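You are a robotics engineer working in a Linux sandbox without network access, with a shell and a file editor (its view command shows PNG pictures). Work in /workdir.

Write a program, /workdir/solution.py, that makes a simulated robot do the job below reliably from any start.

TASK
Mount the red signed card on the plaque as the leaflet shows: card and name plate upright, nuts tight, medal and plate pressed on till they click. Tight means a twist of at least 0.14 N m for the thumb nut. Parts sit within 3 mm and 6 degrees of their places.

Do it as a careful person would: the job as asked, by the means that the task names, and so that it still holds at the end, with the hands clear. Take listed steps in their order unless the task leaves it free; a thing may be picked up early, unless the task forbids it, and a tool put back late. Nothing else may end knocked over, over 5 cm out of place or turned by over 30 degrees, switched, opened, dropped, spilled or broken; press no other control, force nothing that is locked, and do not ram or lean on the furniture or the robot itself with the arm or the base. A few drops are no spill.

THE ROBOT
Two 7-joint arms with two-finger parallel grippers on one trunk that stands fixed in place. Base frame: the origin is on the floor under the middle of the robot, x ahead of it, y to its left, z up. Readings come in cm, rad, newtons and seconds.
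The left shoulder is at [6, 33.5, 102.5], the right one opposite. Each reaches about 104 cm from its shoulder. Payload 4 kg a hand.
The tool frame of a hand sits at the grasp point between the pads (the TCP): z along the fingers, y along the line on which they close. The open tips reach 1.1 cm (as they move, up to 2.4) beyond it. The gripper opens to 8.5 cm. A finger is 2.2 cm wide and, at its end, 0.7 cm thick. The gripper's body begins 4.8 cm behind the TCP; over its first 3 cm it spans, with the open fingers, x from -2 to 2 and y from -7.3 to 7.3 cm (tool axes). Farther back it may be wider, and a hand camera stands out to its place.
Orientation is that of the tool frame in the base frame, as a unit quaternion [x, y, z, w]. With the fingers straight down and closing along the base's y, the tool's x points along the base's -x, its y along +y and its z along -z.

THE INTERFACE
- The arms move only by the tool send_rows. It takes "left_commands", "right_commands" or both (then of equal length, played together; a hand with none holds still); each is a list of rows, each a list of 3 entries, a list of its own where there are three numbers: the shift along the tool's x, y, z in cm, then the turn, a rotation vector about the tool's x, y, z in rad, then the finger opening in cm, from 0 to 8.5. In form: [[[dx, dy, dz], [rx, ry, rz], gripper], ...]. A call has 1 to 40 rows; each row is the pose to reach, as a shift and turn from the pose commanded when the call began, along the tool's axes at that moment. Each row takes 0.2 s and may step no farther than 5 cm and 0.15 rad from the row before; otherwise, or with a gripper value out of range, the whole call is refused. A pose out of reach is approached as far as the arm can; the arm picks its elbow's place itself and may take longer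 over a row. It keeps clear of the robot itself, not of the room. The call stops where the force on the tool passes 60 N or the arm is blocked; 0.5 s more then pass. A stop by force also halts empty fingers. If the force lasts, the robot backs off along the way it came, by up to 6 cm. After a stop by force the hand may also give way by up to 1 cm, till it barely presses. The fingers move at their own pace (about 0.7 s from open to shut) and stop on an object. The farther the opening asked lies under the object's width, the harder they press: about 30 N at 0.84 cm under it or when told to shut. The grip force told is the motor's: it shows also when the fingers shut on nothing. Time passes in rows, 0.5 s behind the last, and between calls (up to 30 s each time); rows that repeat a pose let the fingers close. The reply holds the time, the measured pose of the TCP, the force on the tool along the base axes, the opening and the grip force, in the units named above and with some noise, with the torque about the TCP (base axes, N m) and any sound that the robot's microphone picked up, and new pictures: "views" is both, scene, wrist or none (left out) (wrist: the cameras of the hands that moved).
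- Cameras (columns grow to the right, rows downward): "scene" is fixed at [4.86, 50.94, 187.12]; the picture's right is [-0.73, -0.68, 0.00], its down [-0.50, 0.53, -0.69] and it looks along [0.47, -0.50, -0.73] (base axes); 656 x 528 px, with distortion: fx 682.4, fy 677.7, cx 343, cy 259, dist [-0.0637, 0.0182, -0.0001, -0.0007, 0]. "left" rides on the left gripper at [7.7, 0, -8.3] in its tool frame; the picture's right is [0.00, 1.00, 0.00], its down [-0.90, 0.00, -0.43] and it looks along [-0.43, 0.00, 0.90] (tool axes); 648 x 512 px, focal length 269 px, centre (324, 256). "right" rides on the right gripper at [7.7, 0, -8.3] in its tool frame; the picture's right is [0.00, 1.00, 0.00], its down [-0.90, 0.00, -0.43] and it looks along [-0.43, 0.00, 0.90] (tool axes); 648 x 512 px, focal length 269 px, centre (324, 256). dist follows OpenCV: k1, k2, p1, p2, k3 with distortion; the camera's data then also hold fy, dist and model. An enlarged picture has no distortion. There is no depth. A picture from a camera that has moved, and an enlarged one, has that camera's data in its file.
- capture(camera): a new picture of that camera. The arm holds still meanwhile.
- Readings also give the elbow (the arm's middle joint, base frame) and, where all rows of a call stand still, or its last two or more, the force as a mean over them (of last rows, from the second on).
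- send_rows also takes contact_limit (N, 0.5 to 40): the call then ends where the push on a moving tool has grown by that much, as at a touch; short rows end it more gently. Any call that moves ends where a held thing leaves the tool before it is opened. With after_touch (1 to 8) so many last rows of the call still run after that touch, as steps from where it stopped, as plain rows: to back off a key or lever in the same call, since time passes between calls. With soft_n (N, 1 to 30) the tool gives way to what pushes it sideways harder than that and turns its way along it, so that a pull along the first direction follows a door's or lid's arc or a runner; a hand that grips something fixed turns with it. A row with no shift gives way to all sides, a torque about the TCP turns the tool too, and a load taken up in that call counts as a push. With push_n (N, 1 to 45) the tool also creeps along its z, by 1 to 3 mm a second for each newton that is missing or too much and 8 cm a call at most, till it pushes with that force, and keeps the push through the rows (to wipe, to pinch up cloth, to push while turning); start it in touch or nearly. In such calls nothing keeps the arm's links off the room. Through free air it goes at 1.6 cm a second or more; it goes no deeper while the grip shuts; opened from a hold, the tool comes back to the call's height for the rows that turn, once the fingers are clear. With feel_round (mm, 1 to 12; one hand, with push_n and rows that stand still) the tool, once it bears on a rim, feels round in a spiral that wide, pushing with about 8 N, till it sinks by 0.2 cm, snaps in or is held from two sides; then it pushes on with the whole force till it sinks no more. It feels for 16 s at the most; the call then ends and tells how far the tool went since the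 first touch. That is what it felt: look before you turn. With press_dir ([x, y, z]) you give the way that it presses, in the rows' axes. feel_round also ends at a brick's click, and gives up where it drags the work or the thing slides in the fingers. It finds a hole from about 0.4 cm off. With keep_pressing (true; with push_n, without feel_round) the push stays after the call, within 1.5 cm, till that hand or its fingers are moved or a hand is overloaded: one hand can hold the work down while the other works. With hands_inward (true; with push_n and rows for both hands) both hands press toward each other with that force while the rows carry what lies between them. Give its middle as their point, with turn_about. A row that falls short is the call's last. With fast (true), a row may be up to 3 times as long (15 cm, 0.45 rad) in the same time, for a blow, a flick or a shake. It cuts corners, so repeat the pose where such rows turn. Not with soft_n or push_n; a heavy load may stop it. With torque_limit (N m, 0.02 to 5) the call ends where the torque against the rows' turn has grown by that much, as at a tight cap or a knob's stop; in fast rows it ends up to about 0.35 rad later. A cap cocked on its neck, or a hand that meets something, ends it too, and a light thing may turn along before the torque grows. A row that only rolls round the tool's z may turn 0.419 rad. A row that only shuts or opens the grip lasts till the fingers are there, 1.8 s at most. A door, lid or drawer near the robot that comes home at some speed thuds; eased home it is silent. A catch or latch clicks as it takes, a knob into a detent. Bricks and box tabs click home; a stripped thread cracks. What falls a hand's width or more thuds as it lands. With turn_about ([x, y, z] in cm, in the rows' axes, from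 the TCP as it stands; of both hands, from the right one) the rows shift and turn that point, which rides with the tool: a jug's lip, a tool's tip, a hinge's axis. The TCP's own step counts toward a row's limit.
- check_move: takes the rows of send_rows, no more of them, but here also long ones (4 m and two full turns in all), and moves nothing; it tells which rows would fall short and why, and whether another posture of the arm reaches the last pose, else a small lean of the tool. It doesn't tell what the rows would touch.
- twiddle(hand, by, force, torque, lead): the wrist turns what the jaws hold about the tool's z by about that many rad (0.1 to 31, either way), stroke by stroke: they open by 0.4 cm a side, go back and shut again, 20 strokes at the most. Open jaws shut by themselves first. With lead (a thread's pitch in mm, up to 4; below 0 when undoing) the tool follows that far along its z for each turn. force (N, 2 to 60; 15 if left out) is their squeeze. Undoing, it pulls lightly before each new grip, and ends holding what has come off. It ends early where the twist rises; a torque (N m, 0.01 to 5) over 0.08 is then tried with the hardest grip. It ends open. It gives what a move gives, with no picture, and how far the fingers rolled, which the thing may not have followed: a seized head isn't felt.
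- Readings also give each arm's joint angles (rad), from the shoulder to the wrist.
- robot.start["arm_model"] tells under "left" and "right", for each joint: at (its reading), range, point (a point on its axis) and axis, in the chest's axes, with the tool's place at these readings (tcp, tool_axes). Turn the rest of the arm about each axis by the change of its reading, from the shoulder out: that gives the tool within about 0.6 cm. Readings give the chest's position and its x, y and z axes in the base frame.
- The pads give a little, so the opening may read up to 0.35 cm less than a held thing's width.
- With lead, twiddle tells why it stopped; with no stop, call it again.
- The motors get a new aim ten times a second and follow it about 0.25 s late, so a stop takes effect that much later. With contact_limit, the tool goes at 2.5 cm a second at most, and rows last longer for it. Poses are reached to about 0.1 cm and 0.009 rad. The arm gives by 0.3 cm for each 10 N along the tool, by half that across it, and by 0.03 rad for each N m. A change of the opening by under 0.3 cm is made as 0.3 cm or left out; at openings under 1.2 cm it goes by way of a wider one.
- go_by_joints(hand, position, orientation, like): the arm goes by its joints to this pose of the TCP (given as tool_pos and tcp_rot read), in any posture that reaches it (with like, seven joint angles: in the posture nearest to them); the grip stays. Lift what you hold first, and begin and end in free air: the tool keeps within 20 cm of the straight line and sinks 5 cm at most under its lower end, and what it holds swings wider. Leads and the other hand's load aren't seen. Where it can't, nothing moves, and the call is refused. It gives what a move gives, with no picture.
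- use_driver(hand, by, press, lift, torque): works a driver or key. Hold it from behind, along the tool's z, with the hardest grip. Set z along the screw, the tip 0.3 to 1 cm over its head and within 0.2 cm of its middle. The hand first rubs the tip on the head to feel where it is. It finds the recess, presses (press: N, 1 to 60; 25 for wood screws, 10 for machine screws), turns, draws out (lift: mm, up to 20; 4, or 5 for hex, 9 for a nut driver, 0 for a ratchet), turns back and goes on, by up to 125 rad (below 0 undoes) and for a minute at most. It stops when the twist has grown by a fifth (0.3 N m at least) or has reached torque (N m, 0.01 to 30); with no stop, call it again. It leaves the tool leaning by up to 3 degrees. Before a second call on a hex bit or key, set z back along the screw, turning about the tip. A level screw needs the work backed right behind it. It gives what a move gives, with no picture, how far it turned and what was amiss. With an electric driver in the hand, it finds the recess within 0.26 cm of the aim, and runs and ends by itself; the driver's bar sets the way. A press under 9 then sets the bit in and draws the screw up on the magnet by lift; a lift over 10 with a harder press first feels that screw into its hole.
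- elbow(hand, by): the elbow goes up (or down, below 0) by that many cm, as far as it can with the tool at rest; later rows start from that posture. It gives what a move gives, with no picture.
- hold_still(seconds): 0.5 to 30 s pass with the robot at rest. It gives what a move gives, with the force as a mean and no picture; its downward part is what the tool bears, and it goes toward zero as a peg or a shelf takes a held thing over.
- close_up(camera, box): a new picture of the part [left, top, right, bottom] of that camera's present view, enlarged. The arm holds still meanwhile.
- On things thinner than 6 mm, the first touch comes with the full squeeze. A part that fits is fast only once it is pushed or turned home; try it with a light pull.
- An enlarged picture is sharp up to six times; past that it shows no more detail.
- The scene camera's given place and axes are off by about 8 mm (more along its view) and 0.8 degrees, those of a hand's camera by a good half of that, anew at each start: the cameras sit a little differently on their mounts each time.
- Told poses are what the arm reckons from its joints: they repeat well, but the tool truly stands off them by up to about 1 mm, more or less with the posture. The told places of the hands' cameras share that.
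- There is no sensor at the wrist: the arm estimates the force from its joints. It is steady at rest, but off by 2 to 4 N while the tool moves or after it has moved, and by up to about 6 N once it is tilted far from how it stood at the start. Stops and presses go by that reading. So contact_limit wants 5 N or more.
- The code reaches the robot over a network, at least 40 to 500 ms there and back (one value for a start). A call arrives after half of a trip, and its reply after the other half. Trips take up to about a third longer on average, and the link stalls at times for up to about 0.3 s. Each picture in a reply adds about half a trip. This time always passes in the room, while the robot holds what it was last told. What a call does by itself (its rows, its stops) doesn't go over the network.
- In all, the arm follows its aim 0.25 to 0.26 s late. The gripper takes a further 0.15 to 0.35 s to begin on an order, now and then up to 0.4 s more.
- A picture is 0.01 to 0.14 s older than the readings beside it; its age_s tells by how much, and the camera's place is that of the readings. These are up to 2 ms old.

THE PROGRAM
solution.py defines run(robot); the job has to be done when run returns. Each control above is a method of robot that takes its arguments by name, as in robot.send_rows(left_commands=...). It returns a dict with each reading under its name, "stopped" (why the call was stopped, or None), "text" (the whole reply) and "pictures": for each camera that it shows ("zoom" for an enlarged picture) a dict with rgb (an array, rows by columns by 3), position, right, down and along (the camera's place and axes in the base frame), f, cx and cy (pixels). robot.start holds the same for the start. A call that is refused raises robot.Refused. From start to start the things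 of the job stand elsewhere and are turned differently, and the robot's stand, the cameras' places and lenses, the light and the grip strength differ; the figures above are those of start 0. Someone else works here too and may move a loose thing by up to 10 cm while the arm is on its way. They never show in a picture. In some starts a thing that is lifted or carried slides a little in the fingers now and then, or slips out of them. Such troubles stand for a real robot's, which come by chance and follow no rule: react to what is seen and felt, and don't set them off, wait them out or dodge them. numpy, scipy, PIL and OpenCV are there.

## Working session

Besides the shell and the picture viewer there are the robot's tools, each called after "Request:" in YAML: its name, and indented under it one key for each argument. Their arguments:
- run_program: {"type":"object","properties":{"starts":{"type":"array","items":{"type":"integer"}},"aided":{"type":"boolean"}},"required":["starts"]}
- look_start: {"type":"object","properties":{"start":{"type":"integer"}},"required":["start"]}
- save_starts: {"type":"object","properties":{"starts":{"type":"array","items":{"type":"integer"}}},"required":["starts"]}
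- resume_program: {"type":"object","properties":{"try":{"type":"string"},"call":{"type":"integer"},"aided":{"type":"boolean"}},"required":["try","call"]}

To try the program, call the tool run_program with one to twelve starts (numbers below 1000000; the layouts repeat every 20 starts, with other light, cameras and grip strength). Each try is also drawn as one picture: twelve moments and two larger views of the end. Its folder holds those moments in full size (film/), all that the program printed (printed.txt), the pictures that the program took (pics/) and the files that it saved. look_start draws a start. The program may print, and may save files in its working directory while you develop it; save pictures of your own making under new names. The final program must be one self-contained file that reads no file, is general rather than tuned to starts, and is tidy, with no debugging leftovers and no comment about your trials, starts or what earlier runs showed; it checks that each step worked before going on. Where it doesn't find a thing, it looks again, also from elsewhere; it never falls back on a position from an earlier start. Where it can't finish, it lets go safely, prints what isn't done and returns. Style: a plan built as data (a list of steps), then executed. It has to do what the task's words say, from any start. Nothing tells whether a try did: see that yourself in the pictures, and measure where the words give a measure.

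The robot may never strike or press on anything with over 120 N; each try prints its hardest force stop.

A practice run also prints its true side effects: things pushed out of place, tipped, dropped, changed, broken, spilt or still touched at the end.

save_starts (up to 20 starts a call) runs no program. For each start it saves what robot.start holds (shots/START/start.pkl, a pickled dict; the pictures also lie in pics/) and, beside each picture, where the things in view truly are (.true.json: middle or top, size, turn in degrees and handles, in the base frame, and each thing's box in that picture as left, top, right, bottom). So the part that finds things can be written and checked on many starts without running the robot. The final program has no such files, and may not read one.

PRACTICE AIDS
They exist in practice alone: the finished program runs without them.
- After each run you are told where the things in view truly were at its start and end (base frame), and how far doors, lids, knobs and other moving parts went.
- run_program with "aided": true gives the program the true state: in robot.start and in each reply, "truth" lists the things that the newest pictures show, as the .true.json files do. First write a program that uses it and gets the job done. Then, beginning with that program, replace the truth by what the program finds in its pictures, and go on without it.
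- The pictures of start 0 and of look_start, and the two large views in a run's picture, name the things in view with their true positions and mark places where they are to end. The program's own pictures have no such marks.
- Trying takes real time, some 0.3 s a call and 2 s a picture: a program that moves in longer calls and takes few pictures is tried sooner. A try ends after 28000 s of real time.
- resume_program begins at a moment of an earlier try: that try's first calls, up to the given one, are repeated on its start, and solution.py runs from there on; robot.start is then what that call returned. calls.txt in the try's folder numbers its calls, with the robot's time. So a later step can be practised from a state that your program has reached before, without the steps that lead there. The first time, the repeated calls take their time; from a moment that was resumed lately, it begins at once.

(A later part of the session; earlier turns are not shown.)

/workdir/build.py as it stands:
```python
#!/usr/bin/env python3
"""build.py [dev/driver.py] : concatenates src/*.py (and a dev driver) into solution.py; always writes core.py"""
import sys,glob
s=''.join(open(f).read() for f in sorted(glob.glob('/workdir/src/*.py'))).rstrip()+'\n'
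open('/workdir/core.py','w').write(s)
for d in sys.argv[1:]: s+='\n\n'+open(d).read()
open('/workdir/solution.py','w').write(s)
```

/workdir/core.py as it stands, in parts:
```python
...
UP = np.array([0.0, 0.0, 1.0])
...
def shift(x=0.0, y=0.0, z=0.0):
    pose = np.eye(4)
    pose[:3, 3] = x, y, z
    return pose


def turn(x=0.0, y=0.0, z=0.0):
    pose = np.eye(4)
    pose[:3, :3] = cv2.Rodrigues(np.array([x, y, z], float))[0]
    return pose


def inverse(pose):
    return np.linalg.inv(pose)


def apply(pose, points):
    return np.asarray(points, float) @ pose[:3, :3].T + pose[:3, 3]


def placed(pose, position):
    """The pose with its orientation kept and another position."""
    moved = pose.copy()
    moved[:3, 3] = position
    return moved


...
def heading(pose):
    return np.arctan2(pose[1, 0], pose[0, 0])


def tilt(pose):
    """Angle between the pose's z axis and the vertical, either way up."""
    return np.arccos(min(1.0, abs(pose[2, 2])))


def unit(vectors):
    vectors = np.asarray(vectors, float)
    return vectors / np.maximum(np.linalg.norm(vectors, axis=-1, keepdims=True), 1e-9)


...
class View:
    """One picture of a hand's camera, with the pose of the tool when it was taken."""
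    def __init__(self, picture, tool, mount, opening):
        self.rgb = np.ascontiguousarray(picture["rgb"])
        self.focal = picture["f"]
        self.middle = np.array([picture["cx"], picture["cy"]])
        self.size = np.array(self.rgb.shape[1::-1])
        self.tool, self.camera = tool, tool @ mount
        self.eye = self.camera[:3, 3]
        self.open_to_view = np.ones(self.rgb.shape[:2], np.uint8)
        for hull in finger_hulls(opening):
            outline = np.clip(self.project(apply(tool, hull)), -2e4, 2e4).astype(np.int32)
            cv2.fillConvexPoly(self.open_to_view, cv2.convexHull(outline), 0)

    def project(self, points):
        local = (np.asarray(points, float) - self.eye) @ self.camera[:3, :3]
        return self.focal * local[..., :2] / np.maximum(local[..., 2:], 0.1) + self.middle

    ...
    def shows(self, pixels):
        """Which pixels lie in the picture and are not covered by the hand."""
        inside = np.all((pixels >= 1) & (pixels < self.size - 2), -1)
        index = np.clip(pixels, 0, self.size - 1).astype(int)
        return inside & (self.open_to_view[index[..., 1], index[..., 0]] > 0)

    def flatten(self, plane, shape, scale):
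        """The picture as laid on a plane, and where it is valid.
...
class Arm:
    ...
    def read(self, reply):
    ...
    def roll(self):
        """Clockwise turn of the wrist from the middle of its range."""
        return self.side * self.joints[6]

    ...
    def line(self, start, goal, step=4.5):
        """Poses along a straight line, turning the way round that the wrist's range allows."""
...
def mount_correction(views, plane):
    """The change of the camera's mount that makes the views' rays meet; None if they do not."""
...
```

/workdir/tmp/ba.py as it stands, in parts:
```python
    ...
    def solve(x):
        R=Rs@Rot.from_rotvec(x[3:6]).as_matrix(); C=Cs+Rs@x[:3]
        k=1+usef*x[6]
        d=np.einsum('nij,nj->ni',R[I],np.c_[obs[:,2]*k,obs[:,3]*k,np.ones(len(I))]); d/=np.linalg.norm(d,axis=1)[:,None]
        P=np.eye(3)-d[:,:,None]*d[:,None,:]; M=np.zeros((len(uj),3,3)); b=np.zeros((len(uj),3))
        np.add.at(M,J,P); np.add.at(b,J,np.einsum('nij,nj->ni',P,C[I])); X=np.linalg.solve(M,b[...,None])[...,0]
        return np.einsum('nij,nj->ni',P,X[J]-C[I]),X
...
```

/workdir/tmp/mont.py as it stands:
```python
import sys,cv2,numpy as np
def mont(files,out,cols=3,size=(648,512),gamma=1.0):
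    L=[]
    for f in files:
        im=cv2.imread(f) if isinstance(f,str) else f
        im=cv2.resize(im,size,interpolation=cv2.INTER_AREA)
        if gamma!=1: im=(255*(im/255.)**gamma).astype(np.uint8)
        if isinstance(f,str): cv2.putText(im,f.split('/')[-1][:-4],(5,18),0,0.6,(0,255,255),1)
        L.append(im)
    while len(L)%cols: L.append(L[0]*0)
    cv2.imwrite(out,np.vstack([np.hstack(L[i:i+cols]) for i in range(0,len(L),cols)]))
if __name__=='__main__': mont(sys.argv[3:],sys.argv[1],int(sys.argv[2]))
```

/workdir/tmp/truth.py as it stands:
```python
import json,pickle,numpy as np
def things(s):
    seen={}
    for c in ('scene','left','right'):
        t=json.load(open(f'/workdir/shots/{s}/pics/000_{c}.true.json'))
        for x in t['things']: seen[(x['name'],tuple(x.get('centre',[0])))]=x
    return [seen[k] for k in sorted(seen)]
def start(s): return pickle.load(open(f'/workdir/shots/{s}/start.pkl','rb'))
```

View /workdir/tmp/a.png

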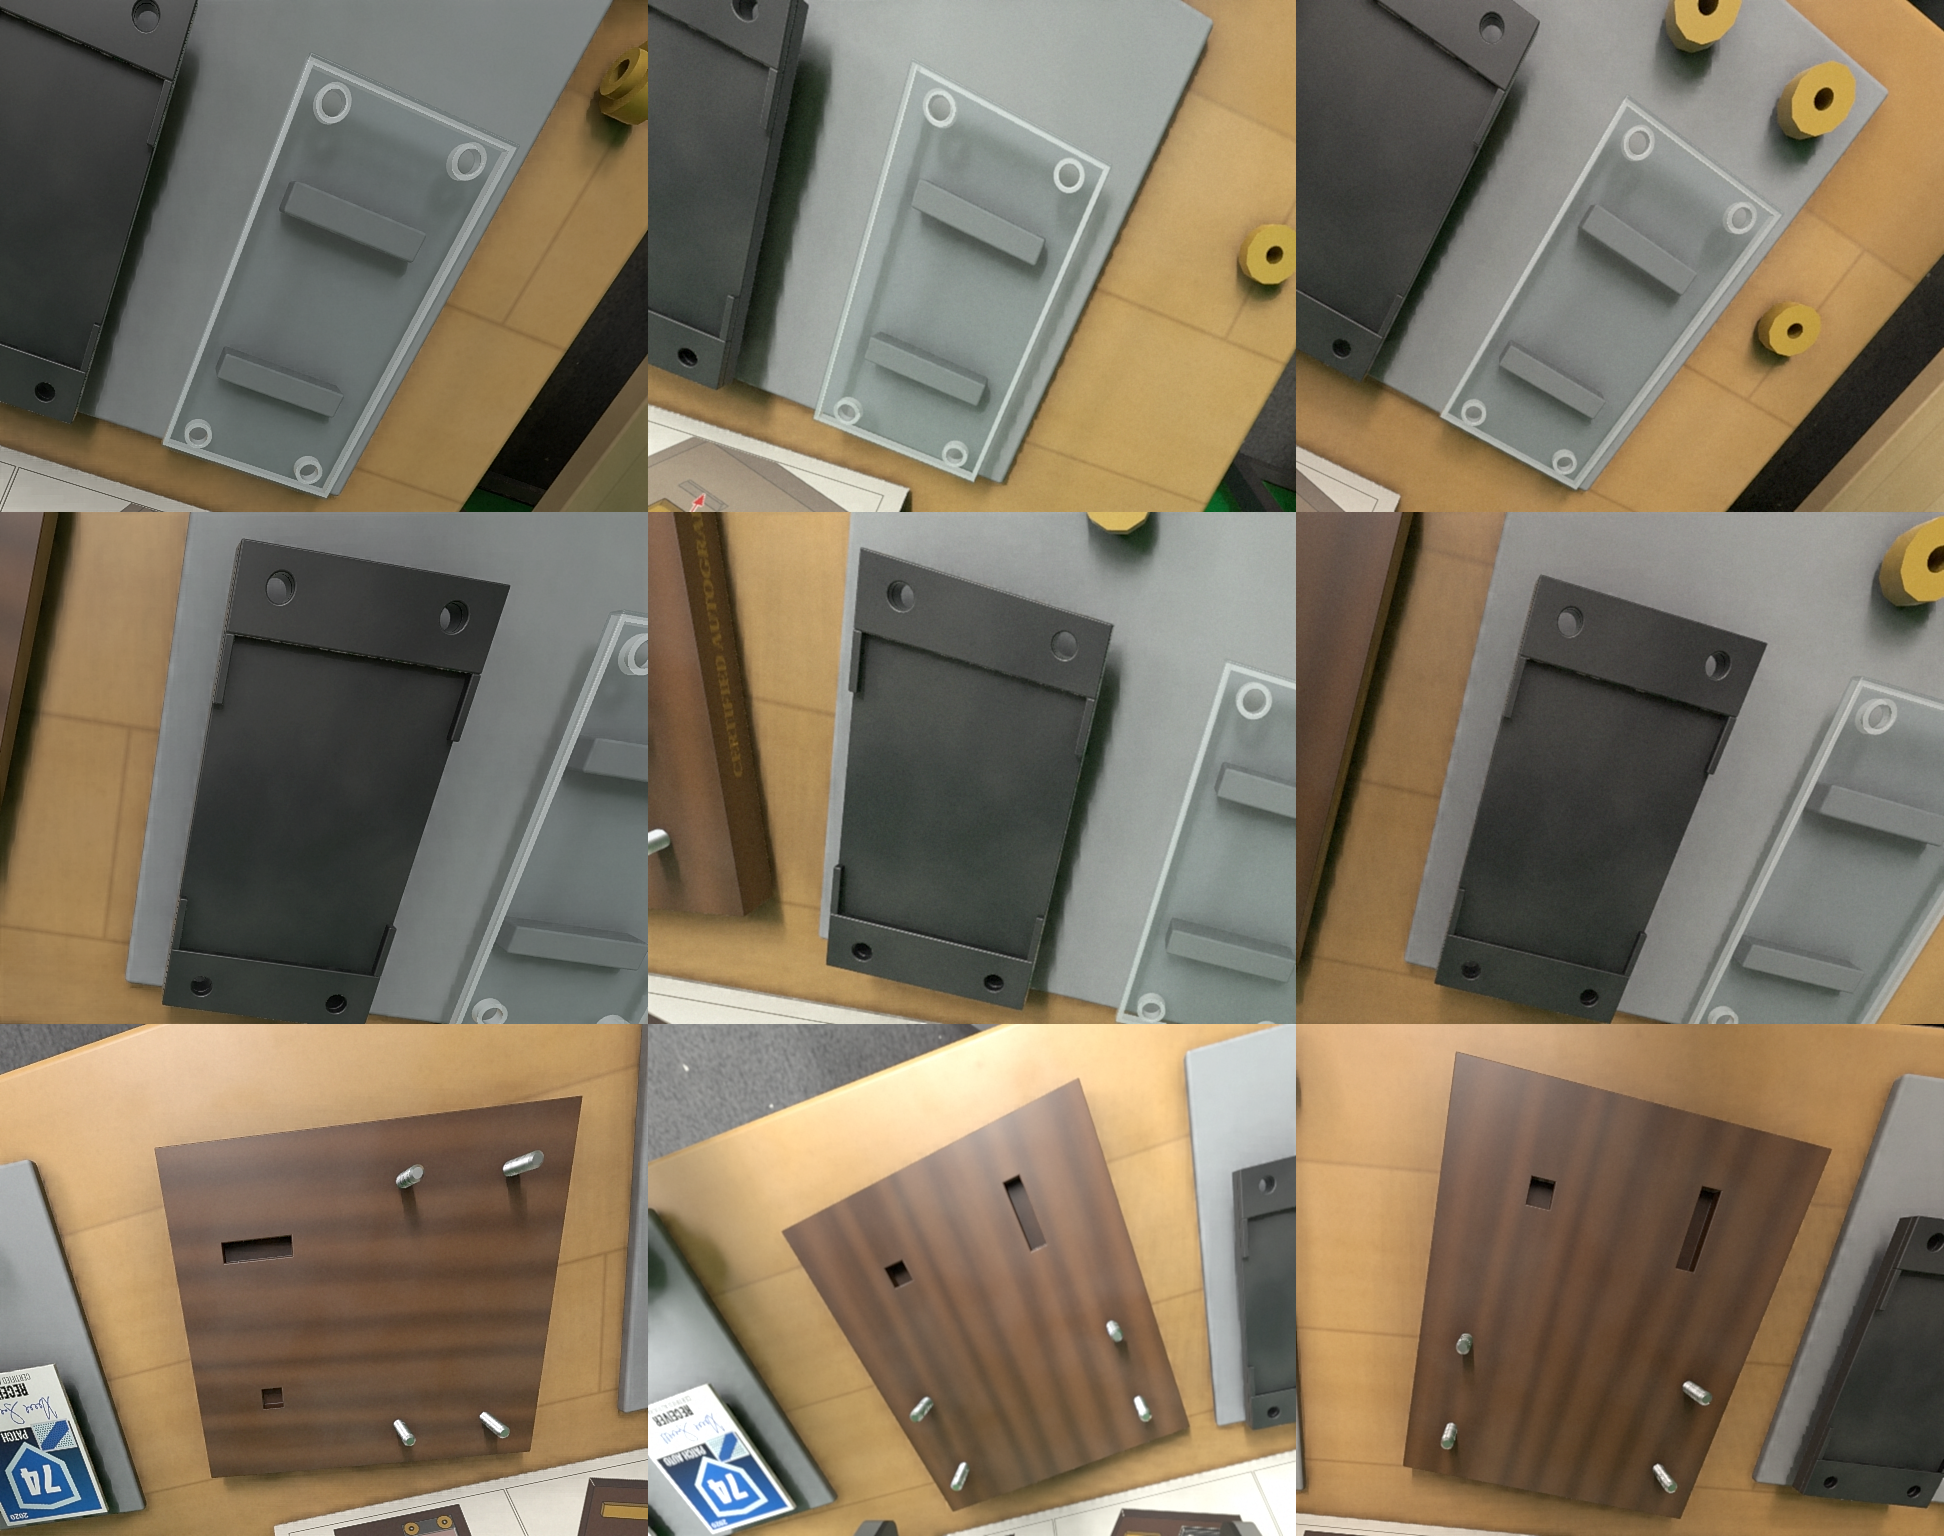

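```bash
cd /workdir && mv src/30_calib.py tmp/lk_calib.py && cat > src/30_shapes.py <<'EOF'
# ---------------------------------------------------------------------------------------------
# The shapes of the things on the table
# ---------------------------------------------------------------------------------------------

LIGHT, DARK, ANY = 1, -1, 0


def oblong(width, height, x=0.0, y=0.0):
    return np.array([[-1, -1], [1, -1], [1, 1], [-1, 1]]) * [width / 2, height / 2] + [x, y]


def disc(radius, x=0.0, y=0.0, sides=24):
    """A regular polygon whose flats stand at the given radius."""
    angles = (np.arange(sides) + 0.5) * 2 * np.pi / sides
    return np.c_[np.cos(angles), np.sin(angles)] * radius / np.cos(np.pi / sides) + [x, y]


def at_height(outline, height):
    return np.c_[outline, np.full(len(outline), height)]


class Shape:
    """A thing made of upright convex prisms, with marks drawn on its faces.

    solids: (outline, bottom, top, tone against the background)
    marks: (outline, height, tone of the inside against the outside)
    """

    def __init__(self, solids, marks=(), spacing=0.2):
        self.solids, self.marks, self.spacing = solids, marks, spacing
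        self.faces, lines = [], []
        for outline, bottom, top, tone in solids:
            low, high = at_height(outline, bottom), at_height(outline, top)
            normals = np.vstack([unit(np.cross(np.roll(low, -1, 0) - low, UP)), UP, -UP])
            self.faces.append((normals, np.sum(normals * np.vstack([low, high[0], low[0]]), 1)))
            ends = zip(np.vstack([low, high, low]), np.vstack([np.roll(low, -1, 0), np.roll(high, -1, 0), high]))
            lines += [(start, end, tone, False) for start, end in ends]
        for outline, height, tone in marks:
            ring = at_height(outline, height)
            lines += [(start, end, tone, True) for start, end in zip(ring, np.roll(ring, -1, 0))]
        samples = []
        for start, end, tone, drawn in lines:
            count = max(1, round(np.linalg.norm(end - start) / spacing))
            samples += [(start + (end - start) * (index + 0.5) / count, unit(end - start), tone, drawn)
                        for index in range(count)]
        self.points, self.tangents, self.tones, self.drawn = map(np.array, zip(*samples))
        self.hull = np.vstack([at_height(outline, z) for outline, *heights, _ in solids for z in heights])
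        self.radius = np.linalg.norm(self.hull[:, :2], axis=1).max()

    def depth(self, eye, points):
        """How far behind each point the sight line through it first meets the shape."""
        rays = unit(points - eye)
        first = np.full(len(points), np.inf)
        for normals, offsets in self.faces:
            slopes = rays @ normals.T
            crossings = (offsets - points @ normals.T) / np.where(abs(slopes) < 1e-9, 1e-9, slopes)
            enter = np.where(slopes <= -1e-9, crossings, -np.inf).max(1)
            leave = np.where(slopes > -1e-9, crossings, np.inf).min(1)
            first = np.where(enter < leave, np.minimum(first, enter), first)
        return first

    def distance(self, points):
        """About how far each point lies outside the shape."""
        return np.min([(points @ normals.T - offsets).max(1) for normals, offsets in self.faces], 0)

    def edges(self, eye):
        """Contours and marks seen from the eye: indices, directions across them, tone on that side."""
        across = unit(np.cross(self.tangents, self.points - eye))
        one, other = (self.depth(eye, self.points + side * across) for side in (0.002, -0.002))
        seen = abs(np.minimum(one, other)) < 0.12
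        contour = np.maximum(one, other) > 0.3
        tones = self.tones * np.where(self.drawn | (one < other), 1, -1)
        chosen = np.flatnonzero(seen & np.where(self.drawn, eye[2] > self.points[:, 2], contour))
        return chosen, across[chosen], tones[chosen]


HOLES = [(x, y) for x in (-2.3, 2.3) for y in (-5.7, 5.7)]
FRAME_X, STUD_HEIGHT = -3.9, 2.5
STUDS = [(FRAME_X + x, y) for x, y in HOLES]
MEDAL_HOLE, PLATE_SLOT = (5.0, 3.6), (5.0, -3.5)
FOOTBALL = np.array([(1.0 * np.cos(a), 0.52 * np.sin(a) * abs(np.sin(a)) ** 0.7)
                     for a in np.linspace(0, 2 * np.pi, 32, endpoint=False)])

PLAQUE = Shape([(oblong(18, 16), -2.2, 0, DARK)]
               + [(disc(0.3, *stud, sides=16), 0, STUD_HEIGHT - 0.12, ANY) for stud in STUDS],
               [(oblong(1.12, 1.12, *MEDAL_HOLE), 0, ANY), (oblong(3.35, 0.96, *PLATE_SLOT), 0, ANY)], 0.25)
BED = Shape([(oblong(7, 13.2), -1.2, -0.4, DARK)]
            + [(oblong(7, 2.08, 0, y), -0.5, 0, DARK) for y in (-5.56, 5.56)]
            + [(oblong(0.25, 1.7, x, y), -0.5, 0, DARK) for x in (-3.375, 3.375) for y in (-3.75, 3.75)],
            [(disc(0.35, *hole, sides=16), 0, ANY) for hole in HOLES])
CARD = Shape([(oblong(6.35, 8.89), -0.3, 0, LIGHT)], [(oblong(5.83, 5.58, 0, 1.36), 0, DARK)])
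COVER = Shape([(oblong(0.16, 13.2, x), -0.6, 0, LIGHT) for x in (-3.42, 3.42)]
              + [(oblong(7, 0.16, 0, y), -0.6, 0, LIGHT) for y in (-6.52, 6.52)]
              + [(disc(0.5, *hole, sides=16), -0.6, 0, LIGHT) for hole in HOLES],
              [(disc(0.35, *hole, sides=16), 0, DARK) for hole in HOLES])
NUT = Shape([(disc(1.04, sides=12), -1.0, 0, ANY), (disc(0.65), -1.4, -0.9, ANY)],
            [(disc(0.33), 0, DARK)], 0.1)
MEDAL = Shape([(disc(1.8, sides=36), -0.7, -0.1, ANY), (oblong(1.0, 1.0), -1.5, -0.6, ANY),
               (disc(1.7, sides=36), -0.2, 0, ANY)],
              [(disc(1.33, sides=64), 0, LIGHT), (disc(1.27, sides=64), 0, DARK), (FOOTBALL, 0, ANY)], 0.15)
PLATE = Shape([(oblong(5.4, 2.6), -0.7, 0, ANY), (oblong(3.2, 0.8), -1.5, -0.6, ANY)], spacing=0.1)


EOF
cat > src/40_fit.py <<'EOF'
# ---------------------------------------------------------------------------------------------
# Fitting a shape to the edges in pictures
# ---------------------------------------------------------------------------------------------

def nudge(change):
    """Pose made of a shift (the first three numbers) and a turn (the last three)."""
    return shift(*change[:3]) @ turn(*change[3:6])


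def find_edges(shape, pose, view, reach, hidden_by=()):
    """Search across each visible edge of the shape, up to `reach` cm to either side.

    Gives the edge points (in the shape's frame), the directions searched, how far along them an
    edge was found, and how clear it is (0 to 1).
    """
    chosen, across, tones = shape.edges(apply(inverse(pose), view.eye))
    points = apply(pose, shape.points[chosen])
    across, along = across @ pose[:3, :3].T, shape.tangents[chosen] @ pose[:3, :3].T
    seen = view.shows(view.project(points + reach * across)) & view.shows(view.project(points - reach * across))
    for other, other_pose in hidden_by:
        local = inverse(other_pose)
        seen &= other.depth(apply(local, view.eye), apply(local, points)) > -0.1
    chosen, points, across, along, tones = (array[seen] for array in (chosen, points, across, along, tones))
    if not len(chosen):
        return np.zeros((0, 3)), np.zeros((0, 3)), np.zeros(0), np.zeros(0)

    pixel = np.linalg.norm(points - view.eye, axis=1).mean() / view.focal
    step = max(0.6 * pixel, reach / 24)
    offsets = np.arange(-int(reach / step) - 6, int(reach / step) + 7) * step
    profiles = 0
    for slide in (-0.3, 0.0, 0.3):
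        spots = (points + slide * shape.spacing * along)[:, None] + offsets[:, None] * across[:, None]
        profiles += cv2.remap(view.smooth, view.project(spots).astype(np.float32), None, cv2.INTER_LINEAR)
    slopes = gaussian_filter1d(profiles, 1.3, axis=1, order=1) / (profiles.mean((1, 2), keepdims=True) + 90)
    strength = np.linalg.norm(slopes, axis=2) * (slopes.sum(2) * tones[:, None] >= 0)
    before, here, after = strength[:, 3:-5], strength[:, 4:-4], strength[:, 5:-3]
    clarity = here / (here + 0.02) * (here >= before) * (here > after)
    best = np.arange(len(here)), np.argmax(clarity * np.exp(-0.4 * (offsets[4:-4] / reach) ** 2), axis=1)
    fraction = (after - before)[best] / np.maximum(2 * (2 * here - before - after)[best], 1e-9)
    return shape.points[chosen], across, offsets[4:-4][best[1]] + step * np.clip(fraction, -1, 1), clarity[best]


@dataclass
class Fit:
    """A fitted pose, and how well the pictures bear it out (0 to 1)."""
    pose: np.ndarray
    score: float


FREE = (1.0, 1.0, 1.0, 0.3, 0.3, 0.3)
LEVEL = (1.0, 1.0, 1.0, 0.0005, 0.0005, 0.3)
SLIDING = (1.0, 1.0, 0.002, 0.0005, 0.0005, 0.3)


def fit(shape, pose, views, reaches, play=FREE, axes=None, hidden_by=()):
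    """Move the pose onto the edges in the views, searching less and less far.

    `play` tells how freely it may shift along and turn about the given axes (the base frame's).
    """
    frame = placed(np.eye(4) if axes is None else axes, pose[:3, 3])
    held, change, score = inverse(frame) @ pose, np.zeros(6), 0.0
    stiffness = np.diag((0.05 / np.array(play)) ** 2)
    for reach in reaches:
        found = [find_edges(shape, pose, view, reach, hidden_by) for view in views]
        points, across, offsets, clarity = map(np.concatenate, zip(*found))
        if len(points) < 12:
            return Fit(pose, 0.0)
        across = across @ frame[:3, :3]
        levers = np.c_[across, np.cross(apply(pose, points) @ frame[:3, :3] - pose[:3, 3] @ frame[:3, :3], across)]
        step = np.zeros(6)
        for slack in (1.0, 0.6, 0.4, 0.3, 0.3):
            weights = clarity ** 2 / (1 + ((offsets - levers @ step) / (slack * reach)) ** 2) ** 2
            step = np.linalg.solve(levers.T * weights @ levers + stiffness,
                                   levers.T * weights @ offsets - stiffness @ change)
        change += step
        pose = frame @ nudge(change) @ held
        score = np.mean(clarity * np.exp(-((offsets - levers @ step) / (0.6 * reach)) ** 2))
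    return Fit(pose, score)


EOF
python3 - <<'EOF'
import re
s=open('/workdir/src/20_arm.py').read()
s=s.replace('''        self.focal = picture["f"]
''','''        self.smooth = cv2.GaussianBlur(self.rgb.astype(np.float32), (0, 0), 0.7)
        self.focal = picture["f"]
''')
open('/workdir/src/20_arm.py','w').write(s)
EOF
./build.py; cat > tmp/viz.py <<'EOF'
import sys,pickle,time; sys.path.insert(0,'/workdir'); sys.path.insert(0,'/workdir/tmp')
import core; from core import *
from truth import things
from mont import mont
np.set_printoptions(precision=3,suppress=True,linewidth=170)
def V(e,mount=None): return View(e['pic'],e['tool'],e['mount'] if mount is None else mount,e['opening'])
def draw(shape,pose,v,crop=True,text=None,size=(648,512),reach=0.06,mag=1.25):
    im=v.rgb[...,::-1].copy()
    P=v.project(apply(pose,shape.hull)); lo,hi=P.min(0),P.max(0)
    if crop:
        k=min(size[0]/(hi-lo)[0],size[1]/(hi-lo)[1])/mag; o=(lo+hi)/2*k-np.array(size)/2
    else: k=size[0]/648;o=np.zeros(2)
    im=cv2.warpAffine(im,np.array([[k,0,-o[0]],[0,k,-o[1]]]),size,flags=cv2.INTER_CUBIC)
    p,a,off,c=find_edges(shape,pose,v,reach)
    for q,f,cl in zip(v.project(apply(pose,p))*k-o,off,c):
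        col=(0,255,0) if abs(f)<reach/2 and cl>0.3 else (0,0,255)
        cv2.circle(im,tuple(int(x) for x in q*16),12,col,-1,cv2.LINE_AA,4)
    if text: cv2.putText(im,text,(4,16),0,.55,(0,255,255),1)
    return im
def tpose(t,dz):
    return shift(*t['centre'])@turn(z=np.radians(t['yaw']))@shift(z=dz)
EOF
python3 -c "
import sys; sys.path.insert(0,'tmp')
from truth import *
for t in things(2): print(t)
" | cut -c1-330
```

```text
{'name': 'acrylic cover', 'centre': [51.5, 20.2, 95.3], 'size': [7.0, 13.2, 0.6], 'yaw': -90.0, 'tilt': 0, 'foot_top_z': [95.0, 95.6], 'box': [612, 278, 648, 341]}
{'name': 'card bed', 'centre': [51.5, 9.8, 95.6], 'size': [7.0, 13.2, 1.2], 'yaw': -90.0, 'tilt': 0, 'foot_top_z': [95.0, 96.2], 'box': [543, 261, 639, 344]}
{'name': 'card plaque leaflet', 'centre': [70.9, 4.8, 106.3], 'size': [42.0, 19.3, 26.5], 'yaw': -90.0, 'tilt': 0, 'foot_top_z': [93.0, 119.5], 'box': [380, 346, 648, 512]}
{'name': 'football medal', 'centre': [41.0, -33.7, 94.6], 'size': [3.6, 3.5, 1.5], 'yaw': 65.0, 'tilt': 26, 'foot_top_z': [93.2, 96.1], 'box': [257, 220, 286, 248]}
{'name': 'name plate', 'centre': [39.1, -44.3, 93.7], 'size': [5.4, 2.6, 1.5], 'yaw': -22.0, 'tilt': 0, 'foot_top_z': [93.0, 94.5], 'box': [172, 193, 202, 240]}
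{'name': 'parts rest', 'centre': [47.8, -33.0, 94.0], 'size': [20.0, 19.0, 2.0], 'yaw': -95.0, 'tilt': 0, 'foot_top_z': [93.0, 95.0], 'box': [203, 203, 362, 332]}
{'name': 'parts rest', 'centre': [49.1, 15.0, 94.0], 'size': [20.0, 19.0, 2.0], 'yaw': -90.0, 'tilt': 0, 'foot_top_z': [93.0, 95.0], 'box': [525, 218, 648, 335]}
{'name': 'signed card', 'centre': [51.3, -38.5, 95.1], 'size': [6.4, 8.9, 0.3], 'yaw': -95.0, 'tilt': 0, 'foot_top_z': [95.0, 95.3], 'box': [218, 273, 267, 329]}
{'name': 'signed card', 'centre': [52.2, -28.1, 95.1], 'size': [6.4, 8.9, 0.3], 'yaw': -95.0, 'tilt': 0, 'foot_top_z': [95.0, 95.3], 'box': [293, 279, 342, 334]}
{'name': 'third cabinet shallow drawer', 'centre': [51.3, -5.7, 81.3], 'handles': [[33.2, -5.7, 82.8]], 'moves': 'slides', 'axis': [-1.0, 0.0, 0.0], 'now': 0.0, 'shut_open': [0.0, 32.0], 'box': [256, 154, 648, 182]}
{'name': 'thumb nut', 'centre': [38.2, 16.6, 93.7], 'size': [2.1, 2.1, 1.4], 'yaw': 119.0, 'tilt': 0, 'foot_top_z': [93.0, 94.4]}
{'name': 'thumb nut', 'centre': [38.2, 25.2, 93.7], 'size': [2.1, 2.1, 1.4], 'yaw': -2.0, 'tilt': 0, 'foot_top_z': [93.0, 94.4]}
{'name': 'thumb nut', 'centre': [38.4, 8.5, 94.0], 'size': [2.1, 2.1, 1.4], 'yaw': -90.0, 'tilt': 90, 'foot_top_z': [92.6, 95.3], 'box': [597, 204, 623, 218]}
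{'name': 'thumb nut', 'centre': [41.8, 26.9, 94.0], 'size': [2.1, 2.1, 1.4], 'yaw': 0.0, 'tilt': 90, 'foot_top_z': [92.6, 95.3]}
{'name': 'walnut plaque', 'centre': [49.7, -8.5, 95.3], 'size': [18.0, 16.0, 4.7], 'yaw': -99.0, 'tilt': 0, 'foot_top_z': [93.0, 97.7], 'box': [378, 225, 547, 343]}
```

```bash
cd /workdir && cat > tmp/f1.py <<'EOF'
from viz import *
exec(open('/workdir/tmp/lk_calib.py').read())
SH={'walnut plaque':(PLAQUE,-0.15),'card bed':(BED,.6),'acrylic cover':(COVER,.3),'signed card':(CARD,.2),'football medal':(MEDAL,.7),'name plate':(PLATE,.75),'thumb nut':(NUT,.7)}
out=[];ims=[]
for s in (22,23,37):
    L=pickle.load(open(f'/workdir/data/c{s}.pkl','rb')); T=things(s%20); M={}
    for h in('left','right'):
        es=[e for e in L if e['tag']=='cal' and e['hand']==h]
        for sel in ([1,0,2,3,4,5,6,7],[1,0,2,3,5,7],[1,0,3,6,7]):
            vs=[V(es[i]) for i in sel]; c=mount_correction(vs,shift(vs[0].eye[0],vs[0].eye[1],95))
            if c is not None: M[h]=es[0]['mount']@c; break
    for t in T:
        if t['name'] not in SH: continue
        vs=[V(e,M[e['hand']]) for e in L if e['tag']==(t['name'],tuple(t['centre']))]
        if not vs: continue
        sh,dz=SH[t['name']]; p0=tpose(t,dz); t0=time.time()
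        H=[p0] if not t['tilt'] else [shift(*t['centre'])@turn(*np.radians(t['tilt'])*np.array([np.cos(a),np.sin(a),0]))@turn(z=np.radians(t['yaw']))@shift(z=dz) for a in np.arange(12)*np.pi/6]
        f=max((fit(sh,p,vs,(0.3,0.2,0.12,0.07,0.05,0.05)) for p in H),key=lambda f:f.score)
        print(s,t['name'],apply(f.pose,[0,0,-dz])-t['centre'],'yaw',round(np.degrees(heading(f.pose))-t['yaw'],1),'tilt',round(np.degrees(tilt(f.pose)),1),t['tilt'],'score',round(f.score,2),round(time.time()-t0,2))
        out.append((s,t['name'],f.pose,vs))
        if s==22 or t['name'] in('football medal','name plate'): ims.append(draw(sh,f.pose,vs[0],text=f'{s} {f.score:.2f}'))
pickle.dump(out,open('/workdir/tmp/f1.pkl','wb'))
mont(ims[:12],'/workdir/tmp/a.png',4,(500,395))
EOF
cd tmp && python3 f1.py
```

```text
22 acrylic cover [-0.005  0.036 -0.049] yaw 0.1 tilt 3.2 0 score 0.38 0.13
22 card bed [ 0.046  0.052 -0.107] yaw 0.1 tilt 0.8 0 score 0.47 0.09
22 football medal [ 0.034 -0.082 -0.006] yaw -8.4 tilt 22.2 26 score 0.42 0.79
22 name plate [ 0.059 -0.046 -0.102] yaw 0.1 tilt 0.5 0 score 0.72 0.05
22 signed card [ 0.019  0.006 -0.044] yaw 0.4 tilt 1.4 0 score 0.58 0.04
22 thumb nut [ 0.004  0.019 -0.021] yaw -1.6 tilt 0.4 0 score 0.59 0.03
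22 thumb nut [ 0.043  0.054 -0.001] yaw 10.6 tilt 1.9 0 score 0.61 0.04
22 thumb nut [0.058 0.073 0.127] yaw -1.2 tilt 88.7 90 score 0.59 0.47
22 thumb nut [ 0.002  0.047 -0.088] yaw 0.3 tilt 89.8 90 score 0.67 0.46
22 walnut plaque [-0.008 -0.083 -0.041] yaw 0.3 tilt 0.3 0 score 0.39 0.1
23 acrylic cover [ 0.034 -0.023 -0.269] yaw 0.1 tilt 0.4 0 score 0.35 0.12
23 card bed [-0.008  0.009 -0.109] yaw 0.1 tilt 0.2 0 score 0.56 0.09
23 football medal [ 0.052  0.016 -0.08 ] yaw -3.2 tilt 6.1 0 score 0.49 0.06
23 name plate [ 0.091 -0.002 -0.104] yaw 0.1 tilt 0.5 0 score 0.71 0.04
23 signed card [ 0.001  0.055 -0.008] yaw 0.6 tilt 1.3 0 score 0.69 0.05
23 thumb nut [-0.025 -0.022  0.009] yaw -284.0 tilt 1.6 180 score 0.58 0.47
23 thumb nut [ 0.024 -0.012  0.018] yaw 0.3 tilt 89.5 90 score 0.68 0.48
23 thumb nut [-0.004 -0.055 -0.036] yaw 13.3 tilt 2.2 0 score 0.64 0.04
23 thumb nut [-0.011  0.048 -0.119] yaw -13.8 tilt 1.2 0 score 0.65 0.04
23 walnut plaque [-0.019  0.068  0.026] yaw 0.2 tilt 0.5 0 score 0.43 0.09
37 acrylic cover [-0.029 -0.003 -0.083] yaw -0.5 tilt 3.5 0 score 0.35 0.12
37 card bed [-0.021 -0.043 -0.126] yaw -0.5 tilt 0.4 0 score 0.46 0.08
37 football medal [-0.049  0.023 -0.128] yaw 3.1 tilt 2.8 4 score 0.52 0.77
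37 name plate [-0.025 -0.038 -0.277] yaw -0.4 tilt 26.3 28 score 0.56 0.41
37 signed card [ 0.021  0.061 -0.007] yaw 0.1 tilt 0.8 0 score 0.69 0.04
37 thumb nut [ 0.042 -0.015 -0.086] yaw 7.1 tilt 2.2 0 score 0.56 0.03
37 thumb nut [-0.005 -0.033 -0.051] yaw -14.6 tilt 1.4 0 score 0.62 0.03
37 thumb nut [ 0.076  0.026 -0.1  ] yaw 9.6 tilt 1.5 0 score 0.64 0.03
37 thumb nut [ 0.147 -0.035 -0.084] yaw 2.8 tilt 0.4 0 score 0.56 0.03
37 walnut plaque [0.016 0.002 0.028] yaw -0.4 tilt 0.5 0 score 0.54 0.07
```

View /workdir/tmp/a.png

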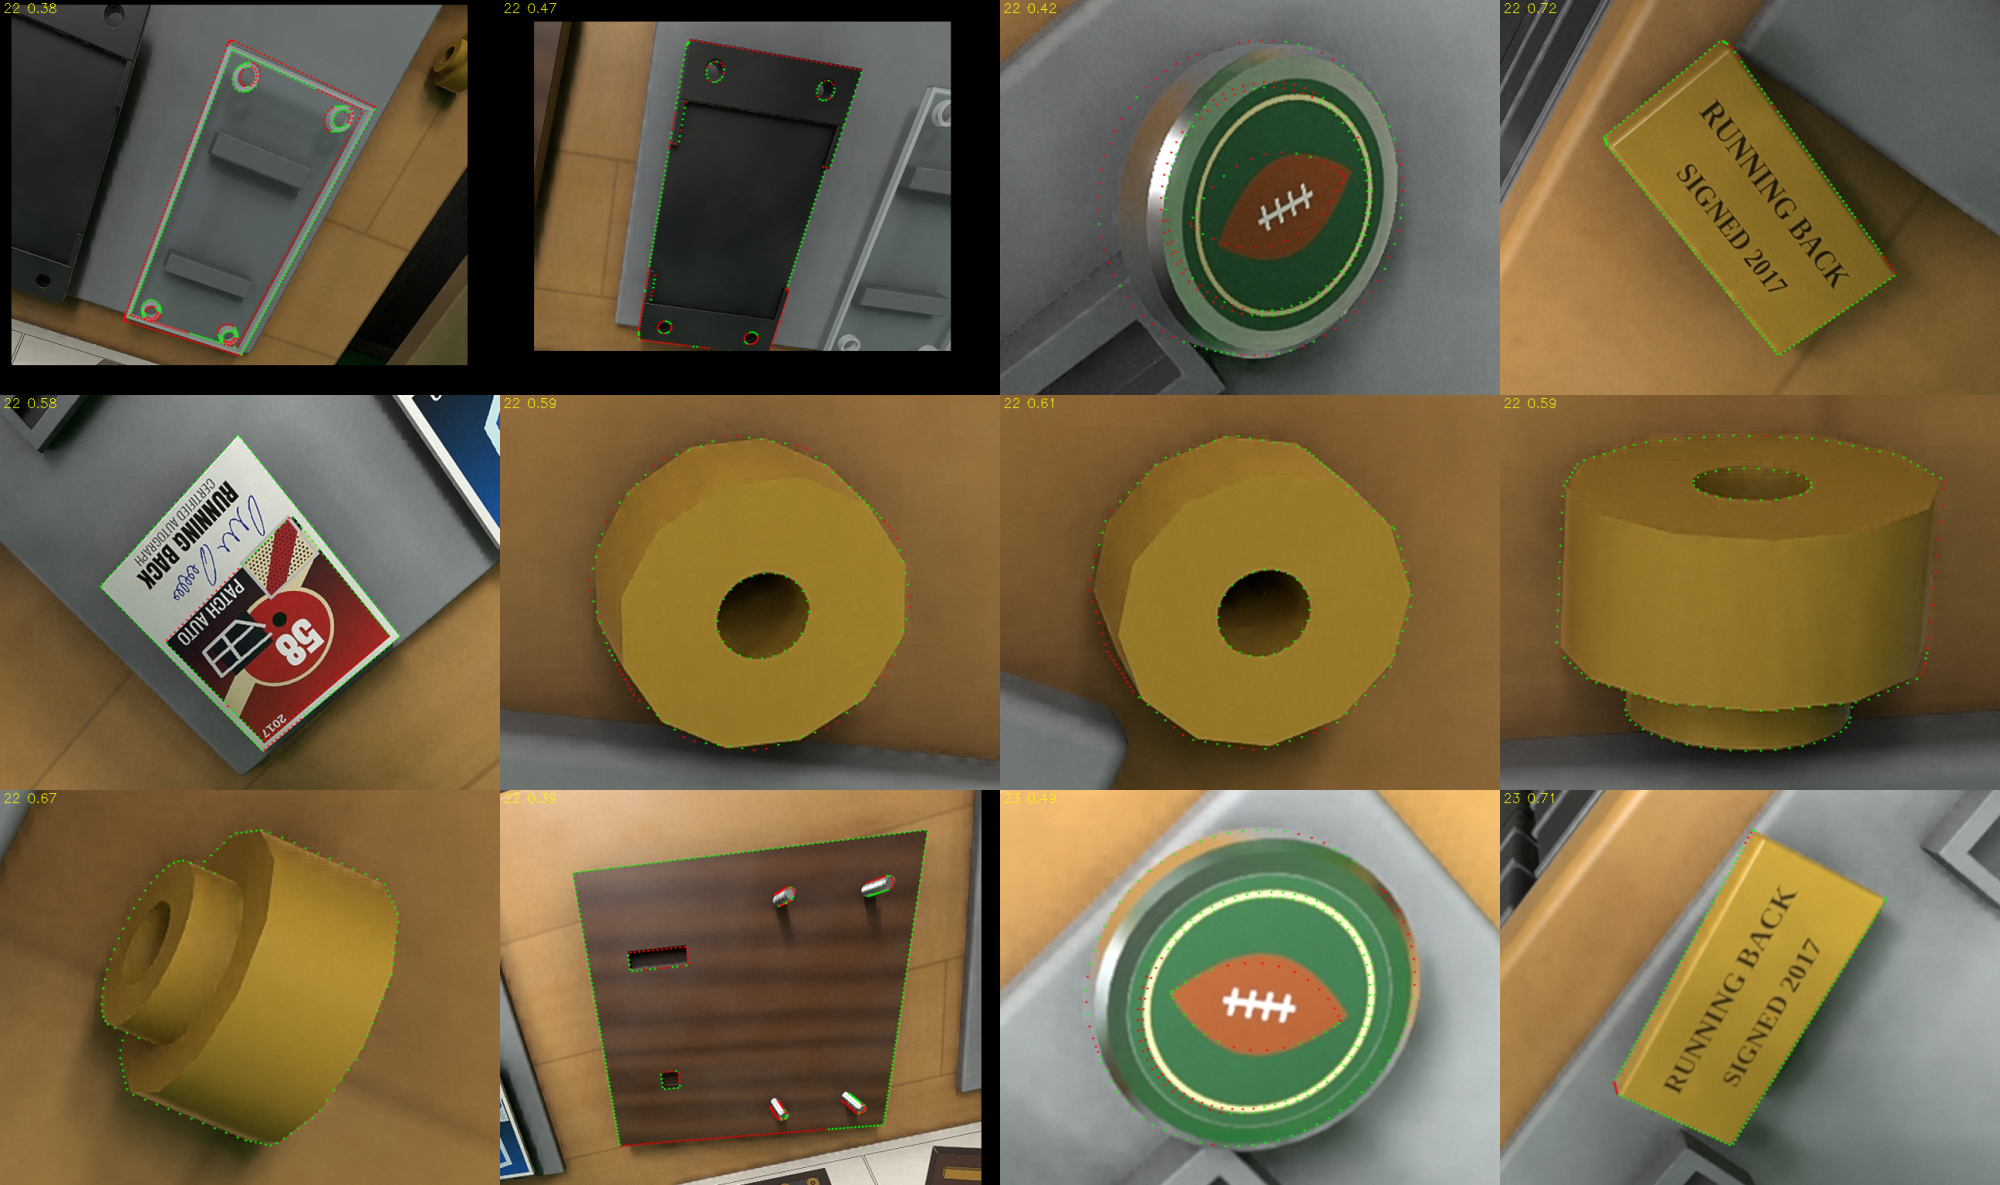

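```bash
cd /workdir/tmp && cat > f2.py <<'EOF'
from viz import *
out=pickle.load(open('f1.pkl','rb')); ims=[]
def flat(v,pose,cx,cy,half,step):
    S=300/half; im=v.flatten(pose@shift(cx,cy)@turn(x=np.pi),(600,600),S)[0][...,::-1].copy()
    for t in np.arange(-20,20,step):
        u=int(round(299.5+(t-cx)*S)); w=int(round(299.5-(t-cy)*S))
        if 0<u<600: cv2.line(im,(u,0),(u,12),(0,255,255)); cv2.putText(im,f'{t:.1f}',(u-12,24),0,.4,(0,255,255)); im[::6,u]=(0,255,255)
        if 0<w<600: cv2.putText(im,f'{t:.1f}',(2,w),0,.4,(0,255,255)); im[w,::6]=(0,255,255)
    return im
for s,n,p,vs in out:
    if n=='football medal' and s==37: ims.append(flat(vs[1],p,0,0,2,0.5))
    if n=='acrylic cover' and s in(22,23):
        t=[t for t in things(s%20) if t['name']==n][0]; ims.append(flat(vs[s-22],tpose(t,.3),-2.3,-5.5,1.6,0.5)); 
        if s==23: ims.append(flat(vs[0],tpose(t,.3),2.3,-5.5,1.6,0.5))
    if n=='walnut plaque' and s==37: ims.append(flat(vs[0],p,5,3.5,1.5,.5)); ims.append(flat(vs[0],p,5,-3.5,2.2,.5))
mont(ims,'a.png',3,(600,600))
EOF
python3 f2.py
```

```text
(no output)
```

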